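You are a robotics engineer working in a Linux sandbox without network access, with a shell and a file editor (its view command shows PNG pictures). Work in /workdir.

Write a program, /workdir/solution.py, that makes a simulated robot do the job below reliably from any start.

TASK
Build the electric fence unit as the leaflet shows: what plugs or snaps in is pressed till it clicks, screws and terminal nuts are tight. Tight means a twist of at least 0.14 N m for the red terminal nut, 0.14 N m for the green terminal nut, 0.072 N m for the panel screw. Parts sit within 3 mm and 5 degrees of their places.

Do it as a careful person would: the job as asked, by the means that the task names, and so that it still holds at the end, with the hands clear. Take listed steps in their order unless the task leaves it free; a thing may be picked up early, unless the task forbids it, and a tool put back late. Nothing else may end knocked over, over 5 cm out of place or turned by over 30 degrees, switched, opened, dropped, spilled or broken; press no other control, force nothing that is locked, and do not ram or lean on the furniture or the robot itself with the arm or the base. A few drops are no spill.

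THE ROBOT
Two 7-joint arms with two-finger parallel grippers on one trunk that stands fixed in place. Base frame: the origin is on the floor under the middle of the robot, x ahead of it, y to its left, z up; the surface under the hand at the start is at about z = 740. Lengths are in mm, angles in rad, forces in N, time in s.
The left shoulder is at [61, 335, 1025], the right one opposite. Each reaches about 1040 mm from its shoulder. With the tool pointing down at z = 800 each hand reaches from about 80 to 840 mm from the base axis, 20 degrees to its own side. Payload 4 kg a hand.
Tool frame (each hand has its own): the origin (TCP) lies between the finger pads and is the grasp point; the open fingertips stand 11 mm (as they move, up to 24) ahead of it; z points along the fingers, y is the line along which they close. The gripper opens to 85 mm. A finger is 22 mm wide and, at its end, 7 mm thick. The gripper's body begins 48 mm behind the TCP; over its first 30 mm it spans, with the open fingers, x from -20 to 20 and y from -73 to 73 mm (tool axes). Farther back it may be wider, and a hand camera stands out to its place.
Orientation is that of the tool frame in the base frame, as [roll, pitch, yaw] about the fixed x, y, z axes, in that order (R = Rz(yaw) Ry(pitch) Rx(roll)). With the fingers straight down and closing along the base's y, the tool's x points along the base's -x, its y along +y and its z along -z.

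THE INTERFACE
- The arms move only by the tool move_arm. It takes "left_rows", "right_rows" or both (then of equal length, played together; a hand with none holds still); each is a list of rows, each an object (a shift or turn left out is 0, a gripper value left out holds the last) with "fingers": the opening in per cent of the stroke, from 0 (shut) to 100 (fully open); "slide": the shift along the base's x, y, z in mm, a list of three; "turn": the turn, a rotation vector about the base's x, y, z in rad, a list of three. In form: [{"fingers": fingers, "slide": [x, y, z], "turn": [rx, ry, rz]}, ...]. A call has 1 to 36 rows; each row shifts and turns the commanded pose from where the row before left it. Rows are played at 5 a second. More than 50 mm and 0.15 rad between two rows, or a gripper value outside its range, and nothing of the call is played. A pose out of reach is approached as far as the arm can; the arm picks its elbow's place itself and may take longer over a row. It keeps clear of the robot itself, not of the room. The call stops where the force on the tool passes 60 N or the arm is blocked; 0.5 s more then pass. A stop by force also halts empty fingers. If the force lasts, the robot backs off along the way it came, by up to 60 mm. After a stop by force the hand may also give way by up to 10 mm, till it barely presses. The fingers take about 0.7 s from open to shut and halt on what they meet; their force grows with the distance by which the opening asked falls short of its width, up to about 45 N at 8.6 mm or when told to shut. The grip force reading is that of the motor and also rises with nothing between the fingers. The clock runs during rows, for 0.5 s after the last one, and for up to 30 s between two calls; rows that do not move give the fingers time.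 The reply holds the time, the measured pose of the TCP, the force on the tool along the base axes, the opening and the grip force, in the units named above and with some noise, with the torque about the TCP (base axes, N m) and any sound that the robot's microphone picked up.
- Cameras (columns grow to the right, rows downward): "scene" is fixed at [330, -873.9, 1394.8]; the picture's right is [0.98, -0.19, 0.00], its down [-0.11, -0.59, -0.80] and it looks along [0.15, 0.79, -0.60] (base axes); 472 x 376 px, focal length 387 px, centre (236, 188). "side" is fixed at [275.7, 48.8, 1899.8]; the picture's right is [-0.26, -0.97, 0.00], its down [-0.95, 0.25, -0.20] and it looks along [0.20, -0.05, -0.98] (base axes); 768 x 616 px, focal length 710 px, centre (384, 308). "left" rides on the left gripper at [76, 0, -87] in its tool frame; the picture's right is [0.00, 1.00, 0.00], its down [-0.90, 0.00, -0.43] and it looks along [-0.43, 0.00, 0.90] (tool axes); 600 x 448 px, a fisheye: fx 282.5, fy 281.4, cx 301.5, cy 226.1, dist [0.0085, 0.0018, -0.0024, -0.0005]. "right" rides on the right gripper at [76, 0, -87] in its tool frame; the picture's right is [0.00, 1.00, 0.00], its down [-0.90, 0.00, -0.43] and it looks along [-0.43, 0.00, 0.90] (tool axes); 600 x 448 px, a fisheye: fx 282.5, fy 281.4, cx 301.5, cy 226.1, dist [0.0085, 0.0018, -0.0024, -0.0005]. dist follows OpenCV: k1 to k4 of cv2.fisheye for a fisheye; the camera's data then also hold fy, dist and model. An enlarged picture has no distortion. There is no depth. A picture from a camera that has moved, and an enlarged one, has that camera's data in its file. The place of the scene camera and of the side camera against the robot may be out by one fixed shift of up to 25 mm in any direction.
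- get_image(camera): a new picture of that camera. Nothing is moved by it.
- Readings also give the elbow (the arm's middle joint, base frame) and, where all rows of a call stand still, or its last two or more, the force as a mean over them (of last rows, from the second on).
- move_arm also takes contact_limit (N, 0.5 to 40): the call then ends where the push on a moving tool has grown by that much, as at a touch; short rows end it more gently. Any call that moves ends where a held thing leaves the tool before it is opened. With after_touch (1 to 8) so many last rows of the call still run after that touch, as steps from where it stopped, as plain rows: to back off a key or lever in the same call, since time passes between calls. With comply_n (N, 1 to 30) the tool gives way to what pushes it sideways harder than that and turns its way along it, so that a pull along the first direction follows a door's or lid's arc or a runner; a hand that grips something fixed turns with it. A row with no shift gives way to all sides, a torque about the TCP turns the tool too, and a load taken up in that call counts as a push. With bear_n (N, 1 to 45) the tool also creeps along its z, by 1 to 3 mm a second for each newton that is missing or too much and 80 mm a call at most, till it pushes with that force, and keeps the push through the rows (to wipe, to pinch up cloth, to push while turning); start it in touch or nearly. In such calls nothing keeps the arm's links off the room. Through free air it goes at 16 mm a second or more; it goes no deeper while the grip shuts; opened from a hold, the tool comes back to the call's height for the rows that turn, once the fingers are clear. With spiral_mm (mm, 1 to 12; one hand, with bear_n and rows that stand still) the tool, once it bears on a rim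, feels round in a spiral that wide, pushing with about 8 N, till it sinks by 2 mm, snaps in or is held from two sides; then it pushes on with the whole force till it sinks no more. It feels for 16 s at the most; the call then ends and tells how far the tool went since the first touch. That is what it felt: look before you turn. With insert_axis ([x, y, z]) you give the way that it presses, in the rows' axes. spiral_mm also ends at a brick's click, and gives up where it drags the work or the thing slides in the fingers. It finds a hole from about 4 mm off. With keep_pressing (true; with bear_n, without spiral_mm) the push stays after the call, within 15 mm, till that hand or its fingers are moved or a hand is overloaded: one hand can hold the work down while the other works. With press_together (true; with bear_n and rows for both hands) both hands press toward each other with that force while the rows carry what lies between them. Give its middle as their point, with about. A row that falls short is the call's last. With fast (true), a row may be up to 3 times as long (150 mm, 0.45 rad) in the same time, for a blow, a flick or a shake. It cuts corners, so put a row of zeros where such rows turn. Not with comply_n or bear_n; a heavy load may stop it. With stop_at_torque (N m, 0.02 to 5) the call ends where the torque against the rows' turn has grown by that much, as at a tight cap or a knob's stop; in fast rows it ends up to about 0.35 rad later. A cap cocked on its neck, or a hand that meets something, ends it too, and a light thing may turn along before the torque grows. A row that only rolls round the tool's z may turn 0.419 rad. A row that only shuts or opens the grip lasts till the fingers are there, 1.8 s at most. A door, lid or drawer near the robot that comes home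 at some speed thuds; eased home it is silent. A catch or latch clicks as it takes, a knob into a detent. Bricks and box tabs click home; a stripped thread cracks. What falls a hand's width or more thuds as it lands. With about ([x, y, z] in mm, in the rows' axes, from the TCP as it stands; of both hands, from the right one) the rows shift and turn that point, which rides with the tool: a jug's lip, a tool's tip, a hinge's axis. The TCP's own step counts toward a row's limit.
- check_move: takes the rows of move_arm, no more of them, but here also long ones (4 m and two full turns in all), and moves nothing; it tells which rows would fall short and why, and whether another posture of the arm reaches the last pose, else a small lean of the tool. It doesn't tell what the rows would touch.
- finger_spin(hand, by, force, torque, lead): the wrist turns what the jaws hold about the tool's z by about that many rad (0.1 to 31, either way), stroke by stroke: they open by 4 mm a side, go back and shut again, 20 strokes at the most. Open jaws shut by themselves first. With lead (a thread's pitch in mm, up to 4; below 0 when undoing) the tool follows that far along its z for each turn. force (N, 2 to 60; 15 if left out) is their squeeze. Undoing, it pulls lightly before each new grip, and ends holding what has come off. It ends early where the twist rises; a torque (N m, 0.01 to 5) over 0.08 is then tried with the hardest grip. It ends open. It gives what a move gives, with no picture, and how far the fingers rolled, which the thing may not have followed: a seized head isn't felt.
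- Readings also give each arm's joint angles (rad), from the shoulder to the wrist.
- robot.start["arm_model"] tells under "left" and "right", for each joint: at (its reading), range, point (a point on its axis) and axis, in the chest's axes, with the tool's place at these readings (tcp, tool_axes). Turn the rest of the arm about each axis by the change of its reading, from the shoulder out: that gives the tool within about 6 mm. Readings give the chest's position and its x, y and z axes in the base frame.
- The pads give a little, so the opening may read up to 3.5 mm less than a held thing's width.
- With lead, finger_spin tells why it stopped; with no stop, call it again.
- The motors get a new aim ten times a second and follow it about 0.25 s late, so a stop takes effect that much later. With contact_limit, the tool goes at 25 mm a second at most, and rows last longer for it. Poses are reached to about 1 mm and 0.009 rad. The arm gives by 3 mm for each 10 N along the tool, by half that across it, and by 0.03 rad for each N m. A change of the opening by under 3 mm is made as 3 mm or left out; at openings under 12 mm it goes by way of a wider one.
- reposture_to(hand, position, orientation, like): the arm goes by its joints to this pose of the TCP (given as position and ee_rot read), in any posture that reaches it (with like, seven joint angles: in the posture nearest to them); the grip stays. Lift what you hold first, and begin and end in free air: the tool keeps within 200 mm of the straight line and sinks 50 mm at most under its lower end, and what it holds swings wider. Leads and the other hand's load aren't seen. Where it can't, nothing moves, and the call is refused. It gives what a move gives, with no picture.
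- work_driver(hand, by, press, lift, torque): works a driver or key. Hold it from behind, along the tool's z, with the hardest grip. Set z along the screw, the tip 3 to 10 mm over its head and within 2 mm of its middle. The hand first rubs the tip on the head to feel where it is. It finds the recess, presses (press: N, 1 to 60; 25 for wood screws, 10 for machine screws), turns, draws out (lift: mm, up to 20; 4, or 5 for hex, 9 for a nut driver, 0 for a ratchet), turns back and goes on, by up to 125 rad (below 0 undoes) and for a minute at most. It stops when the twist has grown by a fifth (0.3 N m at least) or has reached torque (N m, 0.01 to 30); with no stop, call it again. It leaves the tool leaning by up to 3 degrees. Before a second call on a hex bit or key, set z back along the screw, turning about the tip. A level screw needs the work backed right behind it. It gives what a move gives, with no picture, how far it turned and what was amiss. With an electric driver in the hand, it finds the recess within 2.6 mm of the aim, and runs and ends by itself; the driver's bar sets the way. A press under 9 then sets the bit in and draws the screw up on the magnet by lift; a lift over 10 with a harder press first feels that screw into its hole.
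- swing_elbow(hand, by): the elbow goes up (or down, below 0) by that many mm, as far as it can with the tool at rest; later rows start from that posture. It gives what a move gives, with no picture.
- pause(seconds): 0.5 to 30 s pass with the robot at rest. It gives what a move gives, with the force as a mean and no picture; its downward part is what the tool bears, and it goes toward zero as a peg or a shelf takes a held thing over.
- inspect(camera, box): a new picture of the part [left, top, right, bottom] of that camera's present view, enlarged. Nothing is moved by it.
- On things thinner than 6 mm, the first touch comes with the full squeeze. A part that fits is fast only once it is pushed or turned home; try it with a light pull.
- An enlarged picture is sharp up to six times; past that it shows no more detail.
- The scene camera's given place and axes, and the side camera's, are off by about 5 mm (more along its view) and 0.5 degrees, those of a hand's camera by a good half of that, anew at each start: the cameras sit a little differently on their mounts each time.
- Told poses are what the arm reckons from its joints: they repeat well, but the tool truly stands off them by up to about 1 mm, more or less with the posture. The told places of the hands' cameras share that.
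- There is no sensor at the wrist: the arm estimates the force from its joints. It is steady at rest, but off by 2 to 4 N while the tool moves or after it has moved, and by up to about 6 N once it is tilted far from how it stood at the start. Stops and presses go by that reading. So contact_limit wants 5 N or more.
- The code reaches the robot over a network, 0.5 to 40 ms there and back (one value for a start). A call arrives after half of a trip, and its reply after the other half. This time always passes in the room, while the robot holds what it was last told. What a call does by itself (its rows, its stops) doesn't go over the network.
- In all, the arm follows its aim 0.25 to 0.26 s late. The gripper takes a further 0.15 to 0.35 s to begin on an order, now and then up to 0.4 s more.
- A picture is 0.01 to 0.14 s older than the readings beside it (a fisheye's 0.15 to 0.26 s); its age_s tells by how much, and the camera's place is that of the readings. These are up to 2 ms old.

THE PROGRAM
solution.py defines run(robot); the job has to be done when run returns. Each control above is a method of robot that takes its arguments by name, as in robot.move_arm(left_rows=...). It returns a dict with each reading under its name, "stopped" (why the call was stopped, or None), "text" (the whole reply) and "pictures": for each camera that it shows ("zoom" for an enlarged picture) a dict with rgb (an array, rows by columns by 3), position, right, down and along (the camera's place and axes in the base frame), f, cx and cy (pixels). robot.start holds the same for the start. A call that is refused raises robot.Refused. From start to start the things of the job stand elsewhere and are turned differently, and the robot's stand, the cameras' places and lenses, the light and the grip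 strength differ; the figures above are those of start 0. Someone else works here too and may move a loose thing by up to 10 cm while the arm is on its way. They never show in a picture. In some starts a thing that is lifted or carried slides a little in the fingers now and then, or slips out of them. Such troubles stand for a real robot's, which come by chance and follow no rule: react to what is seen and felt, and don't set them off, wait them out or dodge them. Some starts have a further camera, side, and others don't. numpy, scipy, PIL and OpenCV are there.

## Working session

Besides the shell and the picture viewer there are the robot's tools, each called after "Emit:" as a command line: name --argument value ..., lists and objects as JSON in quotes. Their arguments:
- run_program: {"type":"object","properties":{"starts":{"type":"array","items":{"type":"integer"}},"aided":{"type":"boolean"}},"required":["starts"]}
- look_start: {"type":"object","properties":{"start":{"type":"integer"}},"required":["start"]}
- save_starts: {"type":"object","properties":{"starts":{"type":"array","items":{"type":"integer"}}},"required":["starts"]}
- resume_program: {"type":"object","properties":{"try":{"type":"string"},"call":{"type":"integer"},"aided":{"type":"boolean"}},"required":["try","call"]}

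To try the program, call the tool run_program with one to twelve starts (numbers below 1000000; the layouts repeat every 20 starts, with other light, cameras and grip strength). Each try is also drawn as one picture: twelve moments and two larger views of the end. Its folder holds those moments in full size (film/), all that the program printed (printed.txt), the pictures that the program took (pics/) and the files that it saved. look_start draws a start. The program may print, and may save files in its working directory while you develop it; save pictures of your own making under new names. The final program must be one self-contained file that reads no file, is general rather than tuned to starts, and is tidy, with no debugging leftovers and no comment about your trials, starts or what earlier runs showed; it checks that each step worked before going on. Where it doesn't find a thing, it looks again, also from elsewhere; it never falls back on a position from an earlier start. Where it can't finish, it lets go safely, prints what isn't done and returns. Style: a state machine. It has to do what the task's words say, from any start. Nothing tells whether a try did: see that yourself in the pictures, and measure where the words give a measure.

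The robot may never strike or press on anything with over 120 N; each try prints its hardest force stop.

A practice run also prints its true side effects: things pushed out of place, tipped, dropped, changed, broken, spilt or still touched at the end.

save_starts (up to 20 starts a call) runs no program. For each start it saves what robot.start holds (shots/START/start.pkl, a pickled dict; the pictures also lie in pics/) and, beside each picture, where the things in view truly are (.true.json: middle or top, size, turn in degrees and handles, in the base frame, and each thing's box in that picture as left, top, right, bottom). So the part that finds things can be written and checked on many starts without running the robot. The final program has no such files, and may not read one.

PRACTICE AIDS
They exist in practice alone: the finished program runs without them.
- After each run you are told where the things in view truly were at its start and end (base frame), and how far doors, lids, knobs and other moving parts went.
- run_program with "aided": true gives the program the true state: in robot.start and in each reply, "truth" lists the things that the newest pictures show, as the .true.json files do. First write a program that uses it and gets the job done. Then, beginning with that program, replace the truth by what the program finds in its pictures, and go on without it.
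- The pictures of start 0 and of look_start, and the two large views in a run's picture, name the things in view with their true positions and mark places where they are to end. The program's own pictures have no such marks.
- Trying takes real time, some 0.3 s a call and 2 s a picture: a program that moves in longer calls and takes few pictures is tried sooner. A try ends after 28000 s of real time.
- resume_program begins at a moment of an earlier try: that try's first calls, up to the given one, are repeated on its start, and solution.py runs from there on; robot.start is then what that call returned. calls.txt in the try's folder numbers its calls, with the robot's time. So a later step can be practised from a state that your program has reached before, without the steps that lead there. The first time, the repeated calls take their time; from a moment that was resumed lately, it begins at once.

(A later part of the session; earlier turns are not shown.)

```bash
cd /workdir && ls -la . src dev && wc -l src/* && cat dev/build.py && cat src/s00* src/s10* src/s20*
```

```text
.:
total 72
drwxr-xr-x  8 agent agent  4096 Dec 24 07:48 .
drwxr-xr-x 22 root  root   4096 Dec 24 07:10 ..
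drwxr-xr-x  2 agent agent  4096 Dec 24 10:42 dev
drwxr-xr-x  2 agent agent  4096 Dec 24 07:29 pics
drwxr-xr-x 33 agent agent  4096 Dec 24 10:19 runs
drwxr-xr-x 22 agent agent  4096 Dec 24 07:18 shots
-rw-r--r--  1 agent agent 30120 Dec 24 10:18 solution.py
drwxr-xr-x  2 agent agent  4096 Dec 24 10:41 src
drwxr-xr-x  3 agent agent  4096 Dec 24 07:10 start0

dev:
total 200
drwxr-xr-x 2 agent agent 4096 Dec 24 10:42 .
drwxr-xr-x 8 agent agent 4096 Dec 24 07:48 ..
-rw-r--r-- 1 agent agent  312 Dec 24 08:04 build.py
-rw-r--r-- 1 agent agent 3851 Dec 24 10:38 dv.py
-rw-r--r-- 1 agent agent  501 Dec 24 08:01 fh2.py
-rw-r--r-- 1 agent agent 1670 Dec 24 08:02 fh3.py
-rw-r--r-- 1 agent agent 2517 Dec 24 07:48 fit_housing.py
-rw-r--r-- 1 agent agent 3695 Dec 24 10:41 found20.pk
-rw-r--r-- 1 agent agent 3695 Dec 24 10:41 found21.pk
-rw-r--r-- 1 agent agent 3695 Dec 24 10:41 found22.pk
-rw-r--r-- 1 agent agent 3695 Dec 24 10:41 found23.pk
-rw-r--r-- 1 agent agent 3695 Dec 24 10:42 found24.pk
-rw-r--r-- 1 agent agent 3695 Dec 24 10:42 found25.pk
-rw-r--r-- 1 agent agent 3695 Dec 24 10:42 found26.pk
-rw-r--r-- 1 agent agent 3525 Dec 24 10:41 found27.pk
-rw-r--r-- 1 agent agent 3695 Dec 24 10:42 found28.pk
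-rw-r--r-- 1 agent agent 3695 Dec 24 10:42 found29.pk
-rw-r--r-- 1 agent agent 3695 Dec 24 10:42 found30.pk
-rw-r--r-- 1 agent agent  845 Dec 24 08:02 fp.py
-rw-r--r-- 1 agent agent 3716 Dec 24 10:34 fp2.py
-rw-r--r-- 1 agent agent 4102 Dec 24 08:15 fparts.py
-rw-r--r-- 1 agent agent  991 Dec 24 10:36 kinds.py
-rw-r--r-- 1 agent agent 3136 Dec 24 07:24 lib0.py
-rw-r--r-- 1 agent agent 1085 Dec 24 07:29 mont.py
-rw-r--r-- 1 agent agent 7327 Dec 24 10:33 mounts.pk
-rw-r--r-- 1 agent agent  655 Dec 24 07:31 ortho.py
-rw-r--r-- 1 agent agent 1918 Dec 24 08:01 pfit.py
-rw-r--r-- 1 agent agent 3115 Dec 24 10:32 pfit2.py
-rw-r--r-- 1 agent agent  365 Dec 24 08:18 t1.py
-rw-r--r-- 1 agent agent  198 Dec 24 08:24 t2.py
-rw-r--r-- 1 agent agent  917 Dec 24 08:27 t3.py
-rw-r--r-- 1 agent agent  296 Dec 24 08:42 t4.py
-rw-r--r-- 1 agent agent  557 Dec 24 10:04 t5.py
-rw-r--r-- 1 agent agent 1996 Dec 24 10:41 tfind.py
-rw-r--r-- 1 agent agent  507 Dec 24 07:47 tri.py
-rw-r--r-- 1 agent agent  426 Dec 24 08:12 v1.py
-rw-r--r-- 1 agent agent 2039 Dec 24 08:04 x1.py
-rw-r--r-- 1 agent agent 2547 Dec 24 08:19 x2.py
-rw-r--r-- 1 agent agent  533 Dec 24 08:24 x3.py
-rw-r--r-- 1 agent agent  791 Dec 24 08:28 x4.py
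-rw-r--r-- 1 agent agent 2094 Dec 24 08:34 x5.py
-rw-r--r-- 1 agent agent 1886 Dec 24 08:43 x6.py
-rw-r--r-- 1 agent agent 1937 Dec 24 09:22 x7.py
-rw-r--r-- 1 agent agent  700 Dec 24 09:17 x8.py
-rw-r--r-- 1 agent agent 1277 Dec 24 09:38 x9.py
-rw-r--r-- 1 agent agent  502 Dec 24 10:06 xl.py
-rw-r--r-- 1 agent agent 1087 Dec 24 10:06 y1.py
-rw-r--r-- 1 agent agent 1730 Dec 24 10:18 y2.py

src:
total 60
drwxr-xr-x 2 agent agent  4096 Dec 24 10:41 .
drwxr-xr-x 8 agent agent  4096 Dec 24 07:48 ..
-rw-r--r-- 1 agent agent   168 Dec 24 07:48 s00_head.py
-rw-r--r-- 1 agent agent  6284 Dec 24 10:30 s10_geometry.py
-rw-r--r-- 1 agent agent  6276 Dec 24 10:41 s20_models.py
-rw-r--r-- 1 agent agent  2473 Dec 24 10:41 s25_kit.py
-rw-r--r-- 1 agent agent 11726 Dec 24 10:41 s30_view.py
-rw-r--r-- 1 agent agent  8065 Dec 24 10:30 s40_arm.py
-rw-r--r-- 1 agent agent  7524 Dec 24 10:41 s50_find.py
    8 src/s00_head.py
  158 src/s10_geometry.py
  127 src/s20_models.py
   38 src/s25_kit.py
  246 src/s30_view.py
  152 src/s40_arm.py
  150 src/s50_find.py
  879 total
import sys,glob
mods=sorted(glob.glob('/workdir/src/s*.py'))
src='\n\n'.join(open(f).read().strip('\n')+'\n' for f in mods)
for t in sys.argv[1:]: src+='\n\n'+open(f'/workdir/dev/{t}.py').read()
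open('/workdir/solution.py','w').write(src); compile(src,'solution.py','exec'); print(len(src.splitlines()),'lines')
import itertools
import math

import cv2
import numpy as np
from scipy import ndimage
from scipy.spatial import ConvexHull
from scipy.spatial.transform import Rotation
# ----------------------------------------------------------------------------
# Geometry
# ----------------------------------------------------------------------------

UP = np.array([0.0, 0.0, 1.0])
DEG = math.pi / 180


def pose(position=(0, 0, 0), turn=(0, 0, 0)):
    """4x4 pose from a position and a rotation vector."""
    T = np.eye(4)
    T[:3, :3] = cv2.Rodrigues(np.array(turn, float))[0]
    T[:3, 3] = position
    return T


def flat_pose(x, y, z, yaw=0.0):
    return pose((x, y, z), (0, 0, yaw))


def inverse(T):
    out = np.eye(4)
    out[:3, :3] = T[:3, :3].T
    out[:3, 3] = -T[:3, :3].T @ T[:3, 3]
    return out


def carry(T, points):
    return np.asarray(points, float) @ T[:3, :3].T + T[:3, 3]


def shifted(T, by):
    out = T.copy()
    out[:3, 3] += by
    return out


def turned_about(T, point, turn):
    return pose(point, turn) @ shifted(T, -np.asarray(point, float))


def turn_between(A, B):
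    """Rotation vector, in the outer frame, that takes pose A's axes to pose B's."""
    return Rotation.from_matrix(B[:3, :3] @ A[:3, :3].T).as_rotvec()


def yaw_of(T):
    return math.atan2(T[1, 0] - T[0, 1], T[0, 0] + T[1, 1])


def lean_of(T):
    return math.acos(np.clip(T[2, 2], -1, 1))


def wrap(angle):
    return (angle + math.pi) % (2 * math.pi) - math.pi


def unit(v):
    v = np.asarray(v, float)
    return v / (np.linalg.norm(v, axis=-1, keepdims=True) + 1e-12)


def rectangle(sx, sy, z, at=(0, 0)):
    return np.array([(at[0] + a * sx / 2, at[1] + b * sy / 2, z)
                     for a, b in ((1, 1), (-1, 1), (-1, -1), (1, -1))], float)


def circle(diameter, z, at=(0, 0), sides=20):
    a = np.arange(sides) * 2 * math.pi / sides
    r = diameter / 2 / (1 - (math.pi / sides) ** 2 / 3)
    return np.stack([at[0] + r * np.cos(a), at[1] + r * np.sin(a), np.full(sides, float(z))], 1)


class Solid:
    """A convex piece. `edges` is "all", "outline" (a smooth body) or "none" (it only hides)."""

    def __init__(self, points, colour, edges="all"):
        hull = ConvexHull(np.asarray(points, float))
        self.colour = colour
        self.corners = hull.points[hull.vertices]
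        _, first, face = np.unique(np.round(hull.equations, 4) + 0.0, axis=0,
                                   return_index=True, return_inverse=True)
        face = face.ravel()
        self.planes = hull.equations[first]
        self.edges = []
        for i, simplex in enumerate(hull.simplices if edges != "none" else []):
            for k, j in enumerate(hull.neighbors[i]):
                if j > i and face[i] != face[j]:
                    a, b = hull.points[np.delete(simplex, k)]
                    na, nb = self.planes[face[i], :3], self.planes[face[j], :3]
                    sharp = edges == "all" and na @ nb < math.cos(35 * DEG)
                    self.edges.append(np.concatenate([a, b, na, nb, [sharp]]))


def box(sx, sy, z0, z1, colour, at=(0, 0), edges="all"):
    return Solid(np.vstack([rectangle(sx, sy, z0, at), rectangle(sx, sy, z1, at)]), colour, edges)


def rounded_box(sx, sy, z0, z1, radius, colour, at=(0, 0), edges="all"):
    core = np.vstack([rectangle(sx - 2 * radius, sy - 2 * radius, z, at) for z in (z0 + radius, z1 - radius)])
    ball = unit([v for v in itertools.product((-1, 0, 1), repeat=3) if any(v)]) * radius
    return Solid((core[:, None] + ball).reshape(-1, 3), colour, edges)


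def turned(profile, colour, at=(0, 0), edges="all", sides=20):
    """A solid of revolution from (diameter, z) pairs."""
    return Solid(np.vstack([circle(d, z, at, sides) for d, z in profile]), colour, edges)


class Model:
    """Convex solids, and marks: closed lines drawn on them, each with the way that it faces."""

    def __init__(self, solids, marks=()):
        self.solids = list(solids)
        self.planes = np.vstack([s.planes for s in self.solids])
        self.first_plane = np.cumsum([0] + [len(s.planes) for s in self.solids[:-1]])
        self.corners = np.vstack([s.corners for s in self.solids])
        self.low, self.high = self.corners.min(0), self.corners.max(0)
        self.middle = (self.low + self.high) / 2
        edges = [e for s in self.solids for e in s.edges]
        for mark in marks:
            line, facing = mark if isinstance(mark, tuple) else (mark, UP)
            edges += [np.concatenate([a, b, facing, facing, [1]]) for a, b in zip(line, np.roll(line, -1, 0))]
        self.edges = np.array(edges).reshape(-1, 13)

    def cast(self, eye, ways, margin=0.0):
        """Rays eye + t * way: t of the first hit (inf for none) and the solid that is hit."""
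        slope = ways @ self.planes[:, :3].T
        slope[np.abs(slope) < 1e-9] = 1e-9
        t = -(self.planes[:, :3] @ eye + self.planes[:, 3] - margin) / slope
        enter = np.maximum.reduceat(np.where(slope < 0, t, -np.inf), self.first_plane, 1)
        leave = np.minimum.reduceat(np.where(slope > 0, t, np.inf), self.first_plane, 1)
        enter[(enter > leave) | (leave < 0)] = np.inf
        return enter.min(1), enter.argmin(1)

    def hides(self, eye, points, margin=-0.05):
        return self.cast(eye, points - eye, margin)[0] < 1

    def gap(self, points):
        """A lower bound of each point's distance from the model; below 0 inside."""
        height = points @ self.planes[:, :3].T + self.planes[:, 3]
        return np.maximum.reduceat(height, self.first_plane, 1).min(1)

    def seen_edges(self, eye, spacing):
        """Points on the edges that show from `eye`, with the edges' directions."""
        a, b = self.edges[:, :3], self.edges[:, 3:6]
        to_eye = unit(eye - (a + b) / 2)
        fa, fb = (self.edges[:, 6:9] * to_eye).sum(1), (self.edges[:, 9:12] * to_eye).sum(1)
        shown = np.where(self.edges[:, 12] > 0, np.maximum(fa, fb) > 0.02, (fa > 0) != (fb > 0))
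        a, b = a[shown], b[shown]
        length = np.linalg.norm(b - a, axis=1)
        count = np.diff(np.floor(np.concatenate([[0], np.cumsum(length)]) / spacing + 0.5)).astype(int)
        which = np.repeat(np.arange(len(a)), count)
        part = (np.arange(len(which)) - np.repeat(np.cumsum(count) - count, count) + 0.5) / count[which]
        points = a[which] + part[:, None] * (b - a)[which]
        free = ~self.hides(eye, points)
        return points[free], unit((b - a)[which])[free]
# ----------------------------------------------------------------------------
# The kit. A part's frame has its origin in the middle of its foot and the axes
# that it has when fitted: x to the back of the unit, y to its left, z up.
# ----------------------------------------------------------------------------

RIM = 83.0
FLOOR = 10.0
BOARD_SEAT = 28.0
SOCKET_TOP = 10.6
PANEL_TOP = 18.0
POSTS = ((0, 108), (0, -108))
ROCKER_HOLES = tuple((-52, y) for y in (92, 62, 32, 2))
STUDS = {"red": (50, -30), "green": (50, -85)}


def housing_model(with_inside=False):
    solids = [box(3, 240, 0, RIM, "white", (x, 0), "none") for x in (83.5, -83.5)]
    solids += [box(170, 3, 0, RIM, "white", (0, y), "none") for y in (118.5, -118.5)]
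    solids += [turned([(14, 0), (14, RIM)], "white", at, "none", 12) for at in POSTS]
    solids += [box(170, 240, 0, FLOOR, "white", edges="none"), box(198, 268, 0, 8, "wood", edges="none")]
    for a, b in itertools.product((1, -1), repeat=2):
        solids += [box(13, 46, 8, 22, "wood", (a * 92, b * 111), "none"), box(46, 13, 8, 22, "wood", (a * 76, b * 127), "none")]
    marks = [rectangle(170, 240, RIM), rectangle(164, 234, RIM)]
    marks += [circle(d, RIM, at) for at in POSTS for d in (5, 14)]
    if with_inside:
        marks += [rectangle(sx, sy, 22, (40.5, y)) for sx, sy, y in ((52, 58, -72), (38, 62, -4), (46, 78, 66))]
        marks += [circle(d, 22.6, (-40, -68)) for d in (43.3, 49.5)]
    return Model(solids, marks)


def block_model(sx, sy, height, radius, colour, terminal, label, extra=()):
    terminals = [box(8, 6, height - 1, height + 1.6, "gold", (0, y)) for y in (terminal, -terminal)]
    labels = [box(0.2, 0.8 * sy, label, label + 11, "any", (x, 0)) for x in (sx / 2, -sx / 2)]
    return Model([rounded_box(sx, sy, 0, height, radius, colour, edges="outline"), *terminals, *labels, *extra])


def siren_model():
    return Model([turned([(39.6, 0), (41.8, 1.2), (41.8, 32.9), (35.6, 36)], "black"),
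                  turned([(27.7, 35), (27.7, 36.3)], "yellow"), turned([(8, 35), (8, 36.4)], "black")])


def board_model():
    solids = [box(56, 110, 0, 2, "green"), box(28, 16, 2, 31.5, "metal", (0, 2.9)),
              box(12, 22, 2, SOCKET_TOP, "orange", (0, 33.9)), box(22, 11, 2, SOCKET_TOP, "red", (0, -22)),
              box(22, 11, 2, SOCKET_TOP, "yellow", (0, -43))]
    solids += [turned([(7.5, 2), (7.5, 13)], "any", at, "none", 8) for at in ((21, 33), (-22, 42), (-17, 17), (19, -31))]
    return Model(solids, [circle(2.8, 2, (x, y), 10) for x in (24, -24) for y in (51, -51)])


def plug(sx, sy, height, colour, edges="all"):
    """A plug's foot, with its chamfer."""
    return Solid(np.vstack([rectangle(sx - 2.4, sy - 2.4, 0), rectangle(sx, sy, 1.2), rectangle(sx, sy, height)]), colour, edges)


def fuse_model(colour):
    return Model([rounded_box(19, 5, 7, 21, 0.8, colour), plug(14.2, 3.4, 7, "any", "none")])


def relay_model(blade_edges="none"):
    return Model([rounded_box(22, 22, 7, 29, 0.9, "orange"), plug(4.2, 14.2, 7, "any", blade_edges)])


def panel_model():
    z = PANEL_TOP
    solids = [box(178, 248, 0, z, "white"), rounded_box(16, 102, 42, 52, 1.5, "black", edges="outline")]
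    solids += [box(15, 10, z, 43, "black", (0, y), "none") for y in (46, -46)]
    solids += [box(5, 236, z - 1, z + 0.1, "red", (-83, 0), "none")]
    solids += [turned([(29.7, z), (29.7, z + 2)], colour, at) for colour, at in STUDS.items()]
    solids += [turned([(6, z), (6, 38)], "any", at, "none", 8) for at in (*STUDS.values(), (-52, -46))]
    marks = [rectangle(19.8, 13.8, z, at) for at in ROCKER_HOLES] + [circle(5.6, z, at, 12) for at in POSTS]
    return Model(solids, marks + [rectangle(22.4, 44.4, z, (52, 62)), circle(12.4, z, (-52, -94))])


def screw_model():
    return Model([turned([(3.6, 0), (4.8, 0.7), (4.8, 12)], "metal", sides=12),
                  turned([(9, 12), (9, 14.4), (7.2, 16)], "metal", sides=12)])


def rocker_model(colour):
    halves = [Solid([(x, y, z) for y in (7.2, -7.2) for x, z in ((0, 17), (0, 21.2), (end, 17), (end, 23.7))], colour)
              for end in (10.5, -10.5)]
    return Model([plug(19.2, 13.2, 13, "black"), rounded_box(24, 18, 13, 17.7, 0.7, "black"), *halves])


def knob_model():
    return Model([turned([(22.5, 0), (21.8, 16.2)], "grey"), turned([(13.8, 16), (13.8, 16.8)], "grey")])


def lamp_model():
    return Model([turned([(9.6, 0), (12, 1.2), (12, 11)], "black"),
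                  turned([(15, 11), (18, 12.2), (18, 13.8), (15, 15)], "metal"),
                  turned([(11, 15), (15, 17.5), (15, 22), (9, 25)], "amber")])


def display_model():
    return Model([plug(22, 44, 12, "black"), rounded_box(28, 50, 12, 20.3, 0.8, "black"), box(19.2, 42, 19, 20.8, "red")])


def nut_model(colour):
    return Model([turned([(19.8, 0), (19.8, 4.5)], colour),
                  turned([(19.8, 4.5), (25.8, 7), (25.8, 19), (21.8, 21)], colour)])


def tip_length(opening):
    """How far the fingertips stand ahead of the TCP."""
    return math.sqrt(57.15 ** 2 - (opening / 2 - 5.1) ** 2) - 32.2


def gripper_model(opening, with_body=True):
    """The hand in its tool frame."""
    tip, inner = tip_length(opening), opening / 2
    solids = []
    for side in (1, -1):
        def piece(half_width, outline):
            return Solid([(x, side * y, z) for x in (half_width, -half_width) for y, z in outline], "black")
        solids += [piece(11, [(inner, tip), (inner + 7.5, tip), (inner + 12.7, tip - 5), (inner + 13.3, tip - 41), (inner, tip - 41)]),
                   piece(13.5, [(inner + 3, tip - 38), (inner + 14, tip - 38.5), (inner + 29, tip - 46), (inner + 33.5, tip - 53), (inner + 3, tip - 56)]),
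                   piece(19.5, [(inner + 2, tip - 48), (inner + 14, tip - 48), (20, -90), (6, -80)]),
                   piece(13.5, [(inner + 33.5, tip - 53), (inner + 18, tip - 48), (30, -95), (63 + 0.12 * opening, -64 - 0.28 * opening), (66, -100)])]
    if with_body:
        solids += [box(40, 76, -70, -48, "black"), box(76, 84, -150, -62, "black"), box(26, 60, -123, -81, "black", (-44, 0)),
                   box(66, 50, -120, -80, "black", (68, 0)), box(130, 110, -330, -130, "white", (17, 0))]
    return Model(solids)


HOUSING = housing_model()
RACK = Model([box(42, 216, 0, 16, "wood")])
```

```bash
cd /workdir && cat src/s25* src/s30*
```

```text
class Grip:
    """A way to hold a part: the heading of the closing line (None: any), the width between the pads,
    and the heights over the part's foot that the fingertips may have, the best first."""

    def __init__(self, heading, width, tips, at=(0, 0)):
        self.heading, self.width, self.tips, self.at = heading, width, tips, at


class Kind:
    """A kind of part. `symmetry` is how often it looks the same in a full turn; 0 for a round one."""

    def __init__(self, name, model, symmetry, grips, count=1):
        self.name, self.model, self.symmetry, self.grips, self.count = name, model, symmetry, grips, count
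        self.colours = sorted({solid.colour for solid in model.solids} - {"any"})
        self.size = model.high - model.low


X, Y = 0.0, math.pi / 2
TRANSFORMER = Kind("transformer", block_model(44, 50, 52.7, 3, "red", 16.5, 29.8, [box(44.1, 17.6, 0, 53.9, "black")]), 2,
                   [Grip(X, 44, (35,)), Grip(Y, 50, (35,))])
CAPACITOR = Kind("capacitor", block_model(30, 54, 48, 3.6, "blue", 17.8, 27), 2, [Grip(X, 30, (30, 34)), Grip(Y, 54, (30, 34))])
BATTERY = Kind("battery", block_model(38, 70, 54, 6, "green", 23, 31.2), 2, [Grip(X, 38, (33,)), Grip(Y, 70, (33,))])
BOARD = Kind("board", board_model(), 1, [Grip(X, 28, (17, 20), (0, 2.9))])
SIREN = Kind("siren", siren_model(), 0, [Grip(None, 41.5, (22, 25, 27))])
RELAY = Kind("relay", relay_model(), 4, [Grip(X, 22, (15, 19))])
RED_FUSE = Kind("red fuse", fuse_model("red"), 2, [Grip(X, 19, (11, 14))])
YELLOW_FUSE = Kind("yellow fuse", fuse_model("yellow"), 2, [Grip(X, 19, (11, 14))])
PANEL = Kind("panel", panel_model(), 1, [Grip(X, 16, (34,))])
SCREW = Kind("screw", screw_model(), 0, [Grip(None, 9, (11.5,))], 2)
RED_ROCKER = Kind("red rocker", rocker_model("red"), 2, [Grip(X, 24, (14,)), Grip(Y, 18, (14,))])
BLACK_ROCKER = Kind("black rocker", rocker_model("black"), 2, [Grip(X, 24, (14,)), Grip(Y, 18, (14,))], 3)
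KNOB = Kind("knob", knob_model(), 0, [Grip(None, 22, (5, 9))])
LAMP = Kind("lamp", lamp_model(), 0, [Grip(None, 15, (16,))])
DISPLAY = Kind("display", display_model(), 2, [Grip(X, 28, (13,)), Grip(Y, 50, (13,))])
RED_NUT = Kind("red nut", nut_model("red"), 0, [Grip(None, 25.6, (8, 12))])
GREEN_NUT = Kind("green nut", nut_model("green"), 0, [Grip(None, 25.6, (8, 12))])
SMALL_KINDS = (TRANSFORMER, CAPACITOR, BATTERY, BOARD, SIREN, RELAY, RED_FUSE, YELLOW_FUSE, SCREW,
               RED_ROCKER, BLACK_ROCKER, KNOB, LAMP, DISPLAY, RED_NUT, GREEN_NUT)
# ----------------------------------------------------------------------------
# Pictures, and fitting models to their edges
# ----------------------------------------------------------------------------

EDGE_NOISE = 1.5
TABLE_RGB = np.array([119, 150, 135], np.float32) / 255
# Ranges of hue, saturation and value, once the picture is balanced on the table's green.
COLOURS = {
    "table": [(120, 175, 0.125, 0.32, 0.2, 9)],
    "wood": [(15, 52, 0.17, 0.58, 0.15, 9)],
    "red": [(-25, 16, 0.33, 1, 0.15, 9)],
    "orange": [(16, 38, 0.57, 1, 0.35, 9), (16, 38, 0.4, 1, 1.0, 9)],
    "amber": [(33, 52, 0.58, 1, 0.4, 9)],
    "gold": [(30, 60, 0.4, 1, 0.3, 9)],
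    "yellow": [(43, 66, 0.48, 1, 0.4, 9)],
    "green": [(75, 148, 0.32, 1, 0.2, 9)],
    "blue": [(200, 235, 0.4, 1, 0.2, 9)],
    "black": [(-60, 300, 0, 0.16, 0, 0.46), (-60, 300, 0, 0.5, 0, 0.22)],
    "grey": [(-60, 300, 0, 0.125, 0.42, 9)],
    "white": [(-60, 300, 0, 0.125, 0.3, 9)],
    "metal": [(-60, 300, 0, 0.135, 0, 9)],
}


def table_colour(rgb):
    """The table's colour in a picture, or None where too little of it shows."""
    pixels = rgb[::4, ::4].reshape(1, -1, 3).astype(np.float32) / 255
    hue, saturation, value = cv2.cvtColor(pixels, cv2.COLOR_RGB2HSV)[0].T
    green = (hue > 95) & (hue < 185) & (saturation > 0.115) & (saturation < 0.34) & (value > 0.15)
    return np.median(pixels[0, green], 0) if green.mean() > 0.15 else None


class Lens:
    """A camera's projection. Pixel places are array indices."""

    def __init__(self, picture):
        self.f = np.array([picture["f"], picture.get("fy", picture["f"])], float)
        self.centre = np.array([picture["cx"], picture["cy"]], float) - 0.5
        self.dist = picture.get("dist")
        self.size = np.array(picture["rgb"].shape[1::-1])

    def bend(self, angle):
        k, a2 = self.dist, angle * angle
        return angle * (1 + a2 * (k[0] + a2 * (k[1] + a2 * (k[2] + a2 * k[3]))))

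    def project(self, p):
        if self.dist is None:
            return self.centre + self.f * p[..., :2] / np.maximum(p[..., 2:], 1e-3)
        r = np.linalg.norm(p[..., :2], axis=-1, keepdims=True) + 1e-9
        return self.centre + self.f * p[..., :2] / r * self.bend(np.arctan2(r, p[..., 2:]))

    def ray(self, uv):
        m = (np.asarray(uv, float) - self.centre) / self.f
        if self.dist is None:
            return unit(np.concatenate([m, np.ones_like(m[..., :1])], -1))
        r = np.linalg.norm(m, axis=-1, keepdims=True) + 1e-9
        angle = r
        for _ in range(3):
            angle = angle + r - self.bend(angle)
        return np.concatenate([m / r * np.sin(angle), np.cos(angle)], -1)

    def shows(self, uv, border=3):
        inside = ((uv >= border) & (uv <= self.size - 1 - border)).all(-1)
        if self.dist is not None:
            inside &= np.linalg.norm((uv - self.centre) / self.f, axis=-1) < 1.03
        return inside


class View:
    """A picture with its camera's pose, and the (model, pose) pairs that stand in its way."""

    def __init__(self, picture, camera, blockers=(), table_rgb=TABLE_RGB):
        self.lens = Lens(picture)
        self.rgb = np.asarray(picture["rgb"], np.uint8)
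        self.camera = camera
        self.blockers = list(blockers)
        self.table_rgb = table_rgb
        self.slopes, self.masks = {}, {}

    @property
    def eye(self):
        return self.camera[:3, 3]

    def project(self, points):
        return self.lens.project((points - self.eye) @ self.camera[:3, :3])

    def ray(self, uv):
        return self.lens.ray(uv) @ self.camera[:3, :3].T

    def on_level(self, uv, z):
        way = self.ray(uv)
        return self.eye + way * (z - self.eye[2]) / np.minimum(way[..., 2:], -1e-3)

    def mm_per_pixel(self, point):
        depth = (point - self.eye) @ self.camera[:3, 2] if self.lens.dist is None else np.linalg.norm(point - self.eye)
        return max(depth, 1.0) / self.lens.f[0]

    def open_to(self, points, margin=1.0):
        """Which points are in the picture with no blocker before them."""
        free = self.lens.shows(self.project(points))
        for model, T in self.blockers:
            back = inverse(T)
            free[free] = ~model.hides(carry(back, self.eye), carry(back, points[free]), margin)
        return free

    def mask(self, colour):
        """Which pixels have this colour."""
        if not self.masks:
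            balanced = cv2.GaussianBlur(self.rgb.astype(np.float32), (0, 0), 0.7) * (TABLE_RGB / self.table_rgb / 255)
            hue, saturation, value = cv2.split(cv2.cvtColor(balanced, cv2.COLOR_RGB2HSV))
            hsv = cv2.merge([(hue + 60) % 360 - 60, saturation, value])
            for name, ranges in COLOURS.items():
                self.masks[name] = np.any([cv2.inRange(hsv, r[::2], r[1::2]) for r in ranges], 0)
        return self.masks[colour]

    def has_colour(self, colour, uv):
        column, row = np.moveaxis(np.clip(np.round(uv), 0, self.lens.size - 1).astype(int), -1, 0)
        return self.mask(colour)[row, column]

    def slope(self, blur):
        """The gradients of the picture's three channels, along its columns and its rows."""
        if blur not in self.slopes:
            soft = cv2.GaussianBlur(16 * np.sqrt(self.rgb.astype(np.float32) + 12), (0, 0), blur)
            self.slopes[blur] = [cv2.Sobel(soft, cv2.CV_32F, dx, 1 - dx, ksize=1) / 2 for dx in (1, 0)]
        return self.slopes[blur]

    def contrast(self, uv, normals, blur):
        """How strongly the colour changes across lines with these normals, as the height of a step."""
        gx, gy = (sample(g, uv) for g in self.slope(blur))
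        across = gx * normals[..., :1] + gy * normals[..., 1:]
        along = gy * normals[..., :1] - gx * normals[..., 1:]
        return 2.5 * blur * np.maximum(np.linalg.norm(across, axis=-1) - np.linalg.norm(along, axis=-1), 0)


def sample(image, uv):
    """Bilinear samples of an image at an array of pixel places of any shape."""
    flat = np.asarray(uv, np.float32).reshape(-1, 2)
    grid = np.zeros((len(flat) // 512 + 1, 512, 2), np.float32)
    grid.reshape(-1, 2)[:len(flat)] = flat
    got = cv2.remap(image, grid, None, cv2.INTER_LINEAR, borderMode=cv2.BORDER_REPLICATE)
    return got.reshape(-1, *image.shape[2:])[:len(flat)].reshape(*uv.shape[:-1], *image.shape[2:])


class Outline:
    """The edge points of a model that a view should show, and where it does show them."""

    def __init__(self, view, model, T, pixels=5.0, margin=1.0):
        self.view = view
        self.scale = view.mm_per_pixel(carry(T, model.middle))
        points, ways = model.seen_edges(carry(inverse(T), view.eye), pixels * self.scale)
        free = view.open_to(carry(T, points), margin)
        self.points, ways = points[free], ways[free]
        self.uv = view.project(carry(T, self.points))
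        tangent = unit(view.project(carry(T, self.points + 0.1 * ways)) - self.uv)
        self.normals = np.stack([-tangent[:, 1], tangent[:, 0]], 1)
        self.expected = len(self.points)

    def snap(self, reach):
        """Moves each point to the best edge within `reach` pixels; drops those that have none."""
        steps = np.arange(-reach - 1, reach + 1.01, 0.5)
        places = self.uv[:, None] + steps[:, None] * self.normals[:, None]
        c = self.view.contrast(places, self.normals[:, None], 1.0)
        left, mid, right = c[:, :-2], c[:, 1:-1], c[:, 2:]
        worth = np.where((mid >= left) & (mid > right) & (mid > 5), np.sqrt(np.minimum(mid, 60)), 0)
        worth = worth * np.exp(-0.5 * (steps[1:-1] / (0.7 * reach)) ** 2)
        rows, best = np.arange(len(c)), worth.argmax(1)
        left, mid, right = left[rows, best], mid[rows, best], right[rows, best]
        offset = steps[best + 1] + 0.25 * (left - right) / np.minimum(left - 2 * mid + right, -1e-6)
        keep = worth[rows, best] > 0
        self.uv = (self.uv + offset[:, None] * self.normals)[keep]
        self.points, self.normals = self.points[keep], self.normals[keep]
        self.weights = np.minimum(mid[keep] / 25, 1)
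        return self

    def misses(self, T, camera=None):
        """Distances in pixels from the model's edges at pose T to the edges found."""
        camera = self.view.camera if camera is None else camera
        uv = self.view.lens.project(carry(inverse(camera) @ T, self.points))
        return ((uv - self.uv) * self.normals).sum(1)


def robust_fit(misses, weights, x, spread, scale, rounds=4):
    """Least squares that ignores outliers; x has a prior of mean 0 and the given spread."""
    spread = np.maximum(np.asarray(spread, float), 1e-6)
    for _ in range(rounds):
        r = misses(x)
        J = np.stack([(misses(x + 1e-4 * e) - r) / 1e-4 for e in np.eye(len(x))], 1)
        w = weights / (1 + (r / scale) ** 2) ** 2 / EDGE_NOISE ** 2
        information = J.T @ (w[:, None] * J) + np.diag(spread ** -2)
        x = x - np.linalg.solve(information, J.T @ (w * r) + x / spread ** 2)
    return x


def search_pose(views, model, T, span, beam=10):
    """The level move, within `span` (x, y, z, yaw), that lays most of the model's edges on the views' edges."""
    outlines = [o for o in (Outline(v, model, T) for v in views) if o.expected]
    if not outlines:
        return T, 0.0
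    centre = carry(T, model.middle)
    radius = np.linalg.norm((model.high - model.low)[:2]) / 2
    span = np.array(span, float) * (1, 1, 1, radius)
    pixel = min(o.scale for o in outlines)
    step = max(span.max() / 4, pixel)
    moves = np.array(list(itertools.product(*(np.arange(-n, n + 1) for n in np.round(span / step))))) * step
    nearby = np.array(list(itertools.product(*((-1, 0, 1) if s else (0,) for s in span))))
    while True:
        cos, sin = np.cos(moves[:, 3:] / radius), np.sin(moves[:, 3:] / radius)
        scores = []
        for o in outlines:
            blur = 2.0 ** max(round(math.log2(0.6 * step / o.scale)), 0)
            some = slice(None, None, int(max(blur / 2, o.expected / 250, 1)))
            x, y, z = (carry(T, o.points[some]) - centre).T
            points = centre + moves[:, None, :3] + np.stack([cos * x - sin * y, sin * x + cos * y, z + 0 * cos], -1)
            contrast = o.view.contrast(o.view.project(points), o.normals[some], blur)
            scores.append((contrast / (contrast + 15)).mean(1))
        scores = np.average(scores, 0, [o.expected for o in outlines])
        best = moves[np.argsort(-scores)[:beam]]
        if step <= 1.2 * pixel:
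            return turned_about(shifted(T, best[0, :3]), centre + best[0, :3], UP * best[0, 3] / radius), scores.max()
        step /= 2
        moves = np.unique((best[:, None] + step * nearby).reshape(-1, 4).round(6), axis=0)


def fit_pose(views, model, T, spread, reach_mm=4.0):
    """Moves a model to the edges in the views. `spread` is how far it may shift and turn in its own
    frame. Gives the pose, and the share of the model's visible edges that is found there."""
    x = np.zeros(6)

    def at(x):
        return T @ pose(model.middle + x[:3], x[3:]) @ pose(-model.middle)

    scale = min(v.mm_per_pixel(carry(T, model.middle)) for v in views)
    reach = max(reach_mm / scale, 3.0)
    while True:
        outlines = [Outline(v, model, at(x)).snap(round(reach)) for v in views]
        weights = np.concatenate([o.weights for o in outlines])
        if len(weights) < 8:
            return T, 0.0

        def misses(x):
            return np.concatenate([o.misses(at(x)) for o in outlines])

        x = robust_fit(misses, weights, x, spread, max(reach / 2, 1), 3)
        if reach <= 2:
            return at(x), (np.abs(misses(x)) < max(1.2, 0.3 / scale)).sum() / sum(o.expected for o in outlines)
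        reach = max(0.6 * reach, 2)
```

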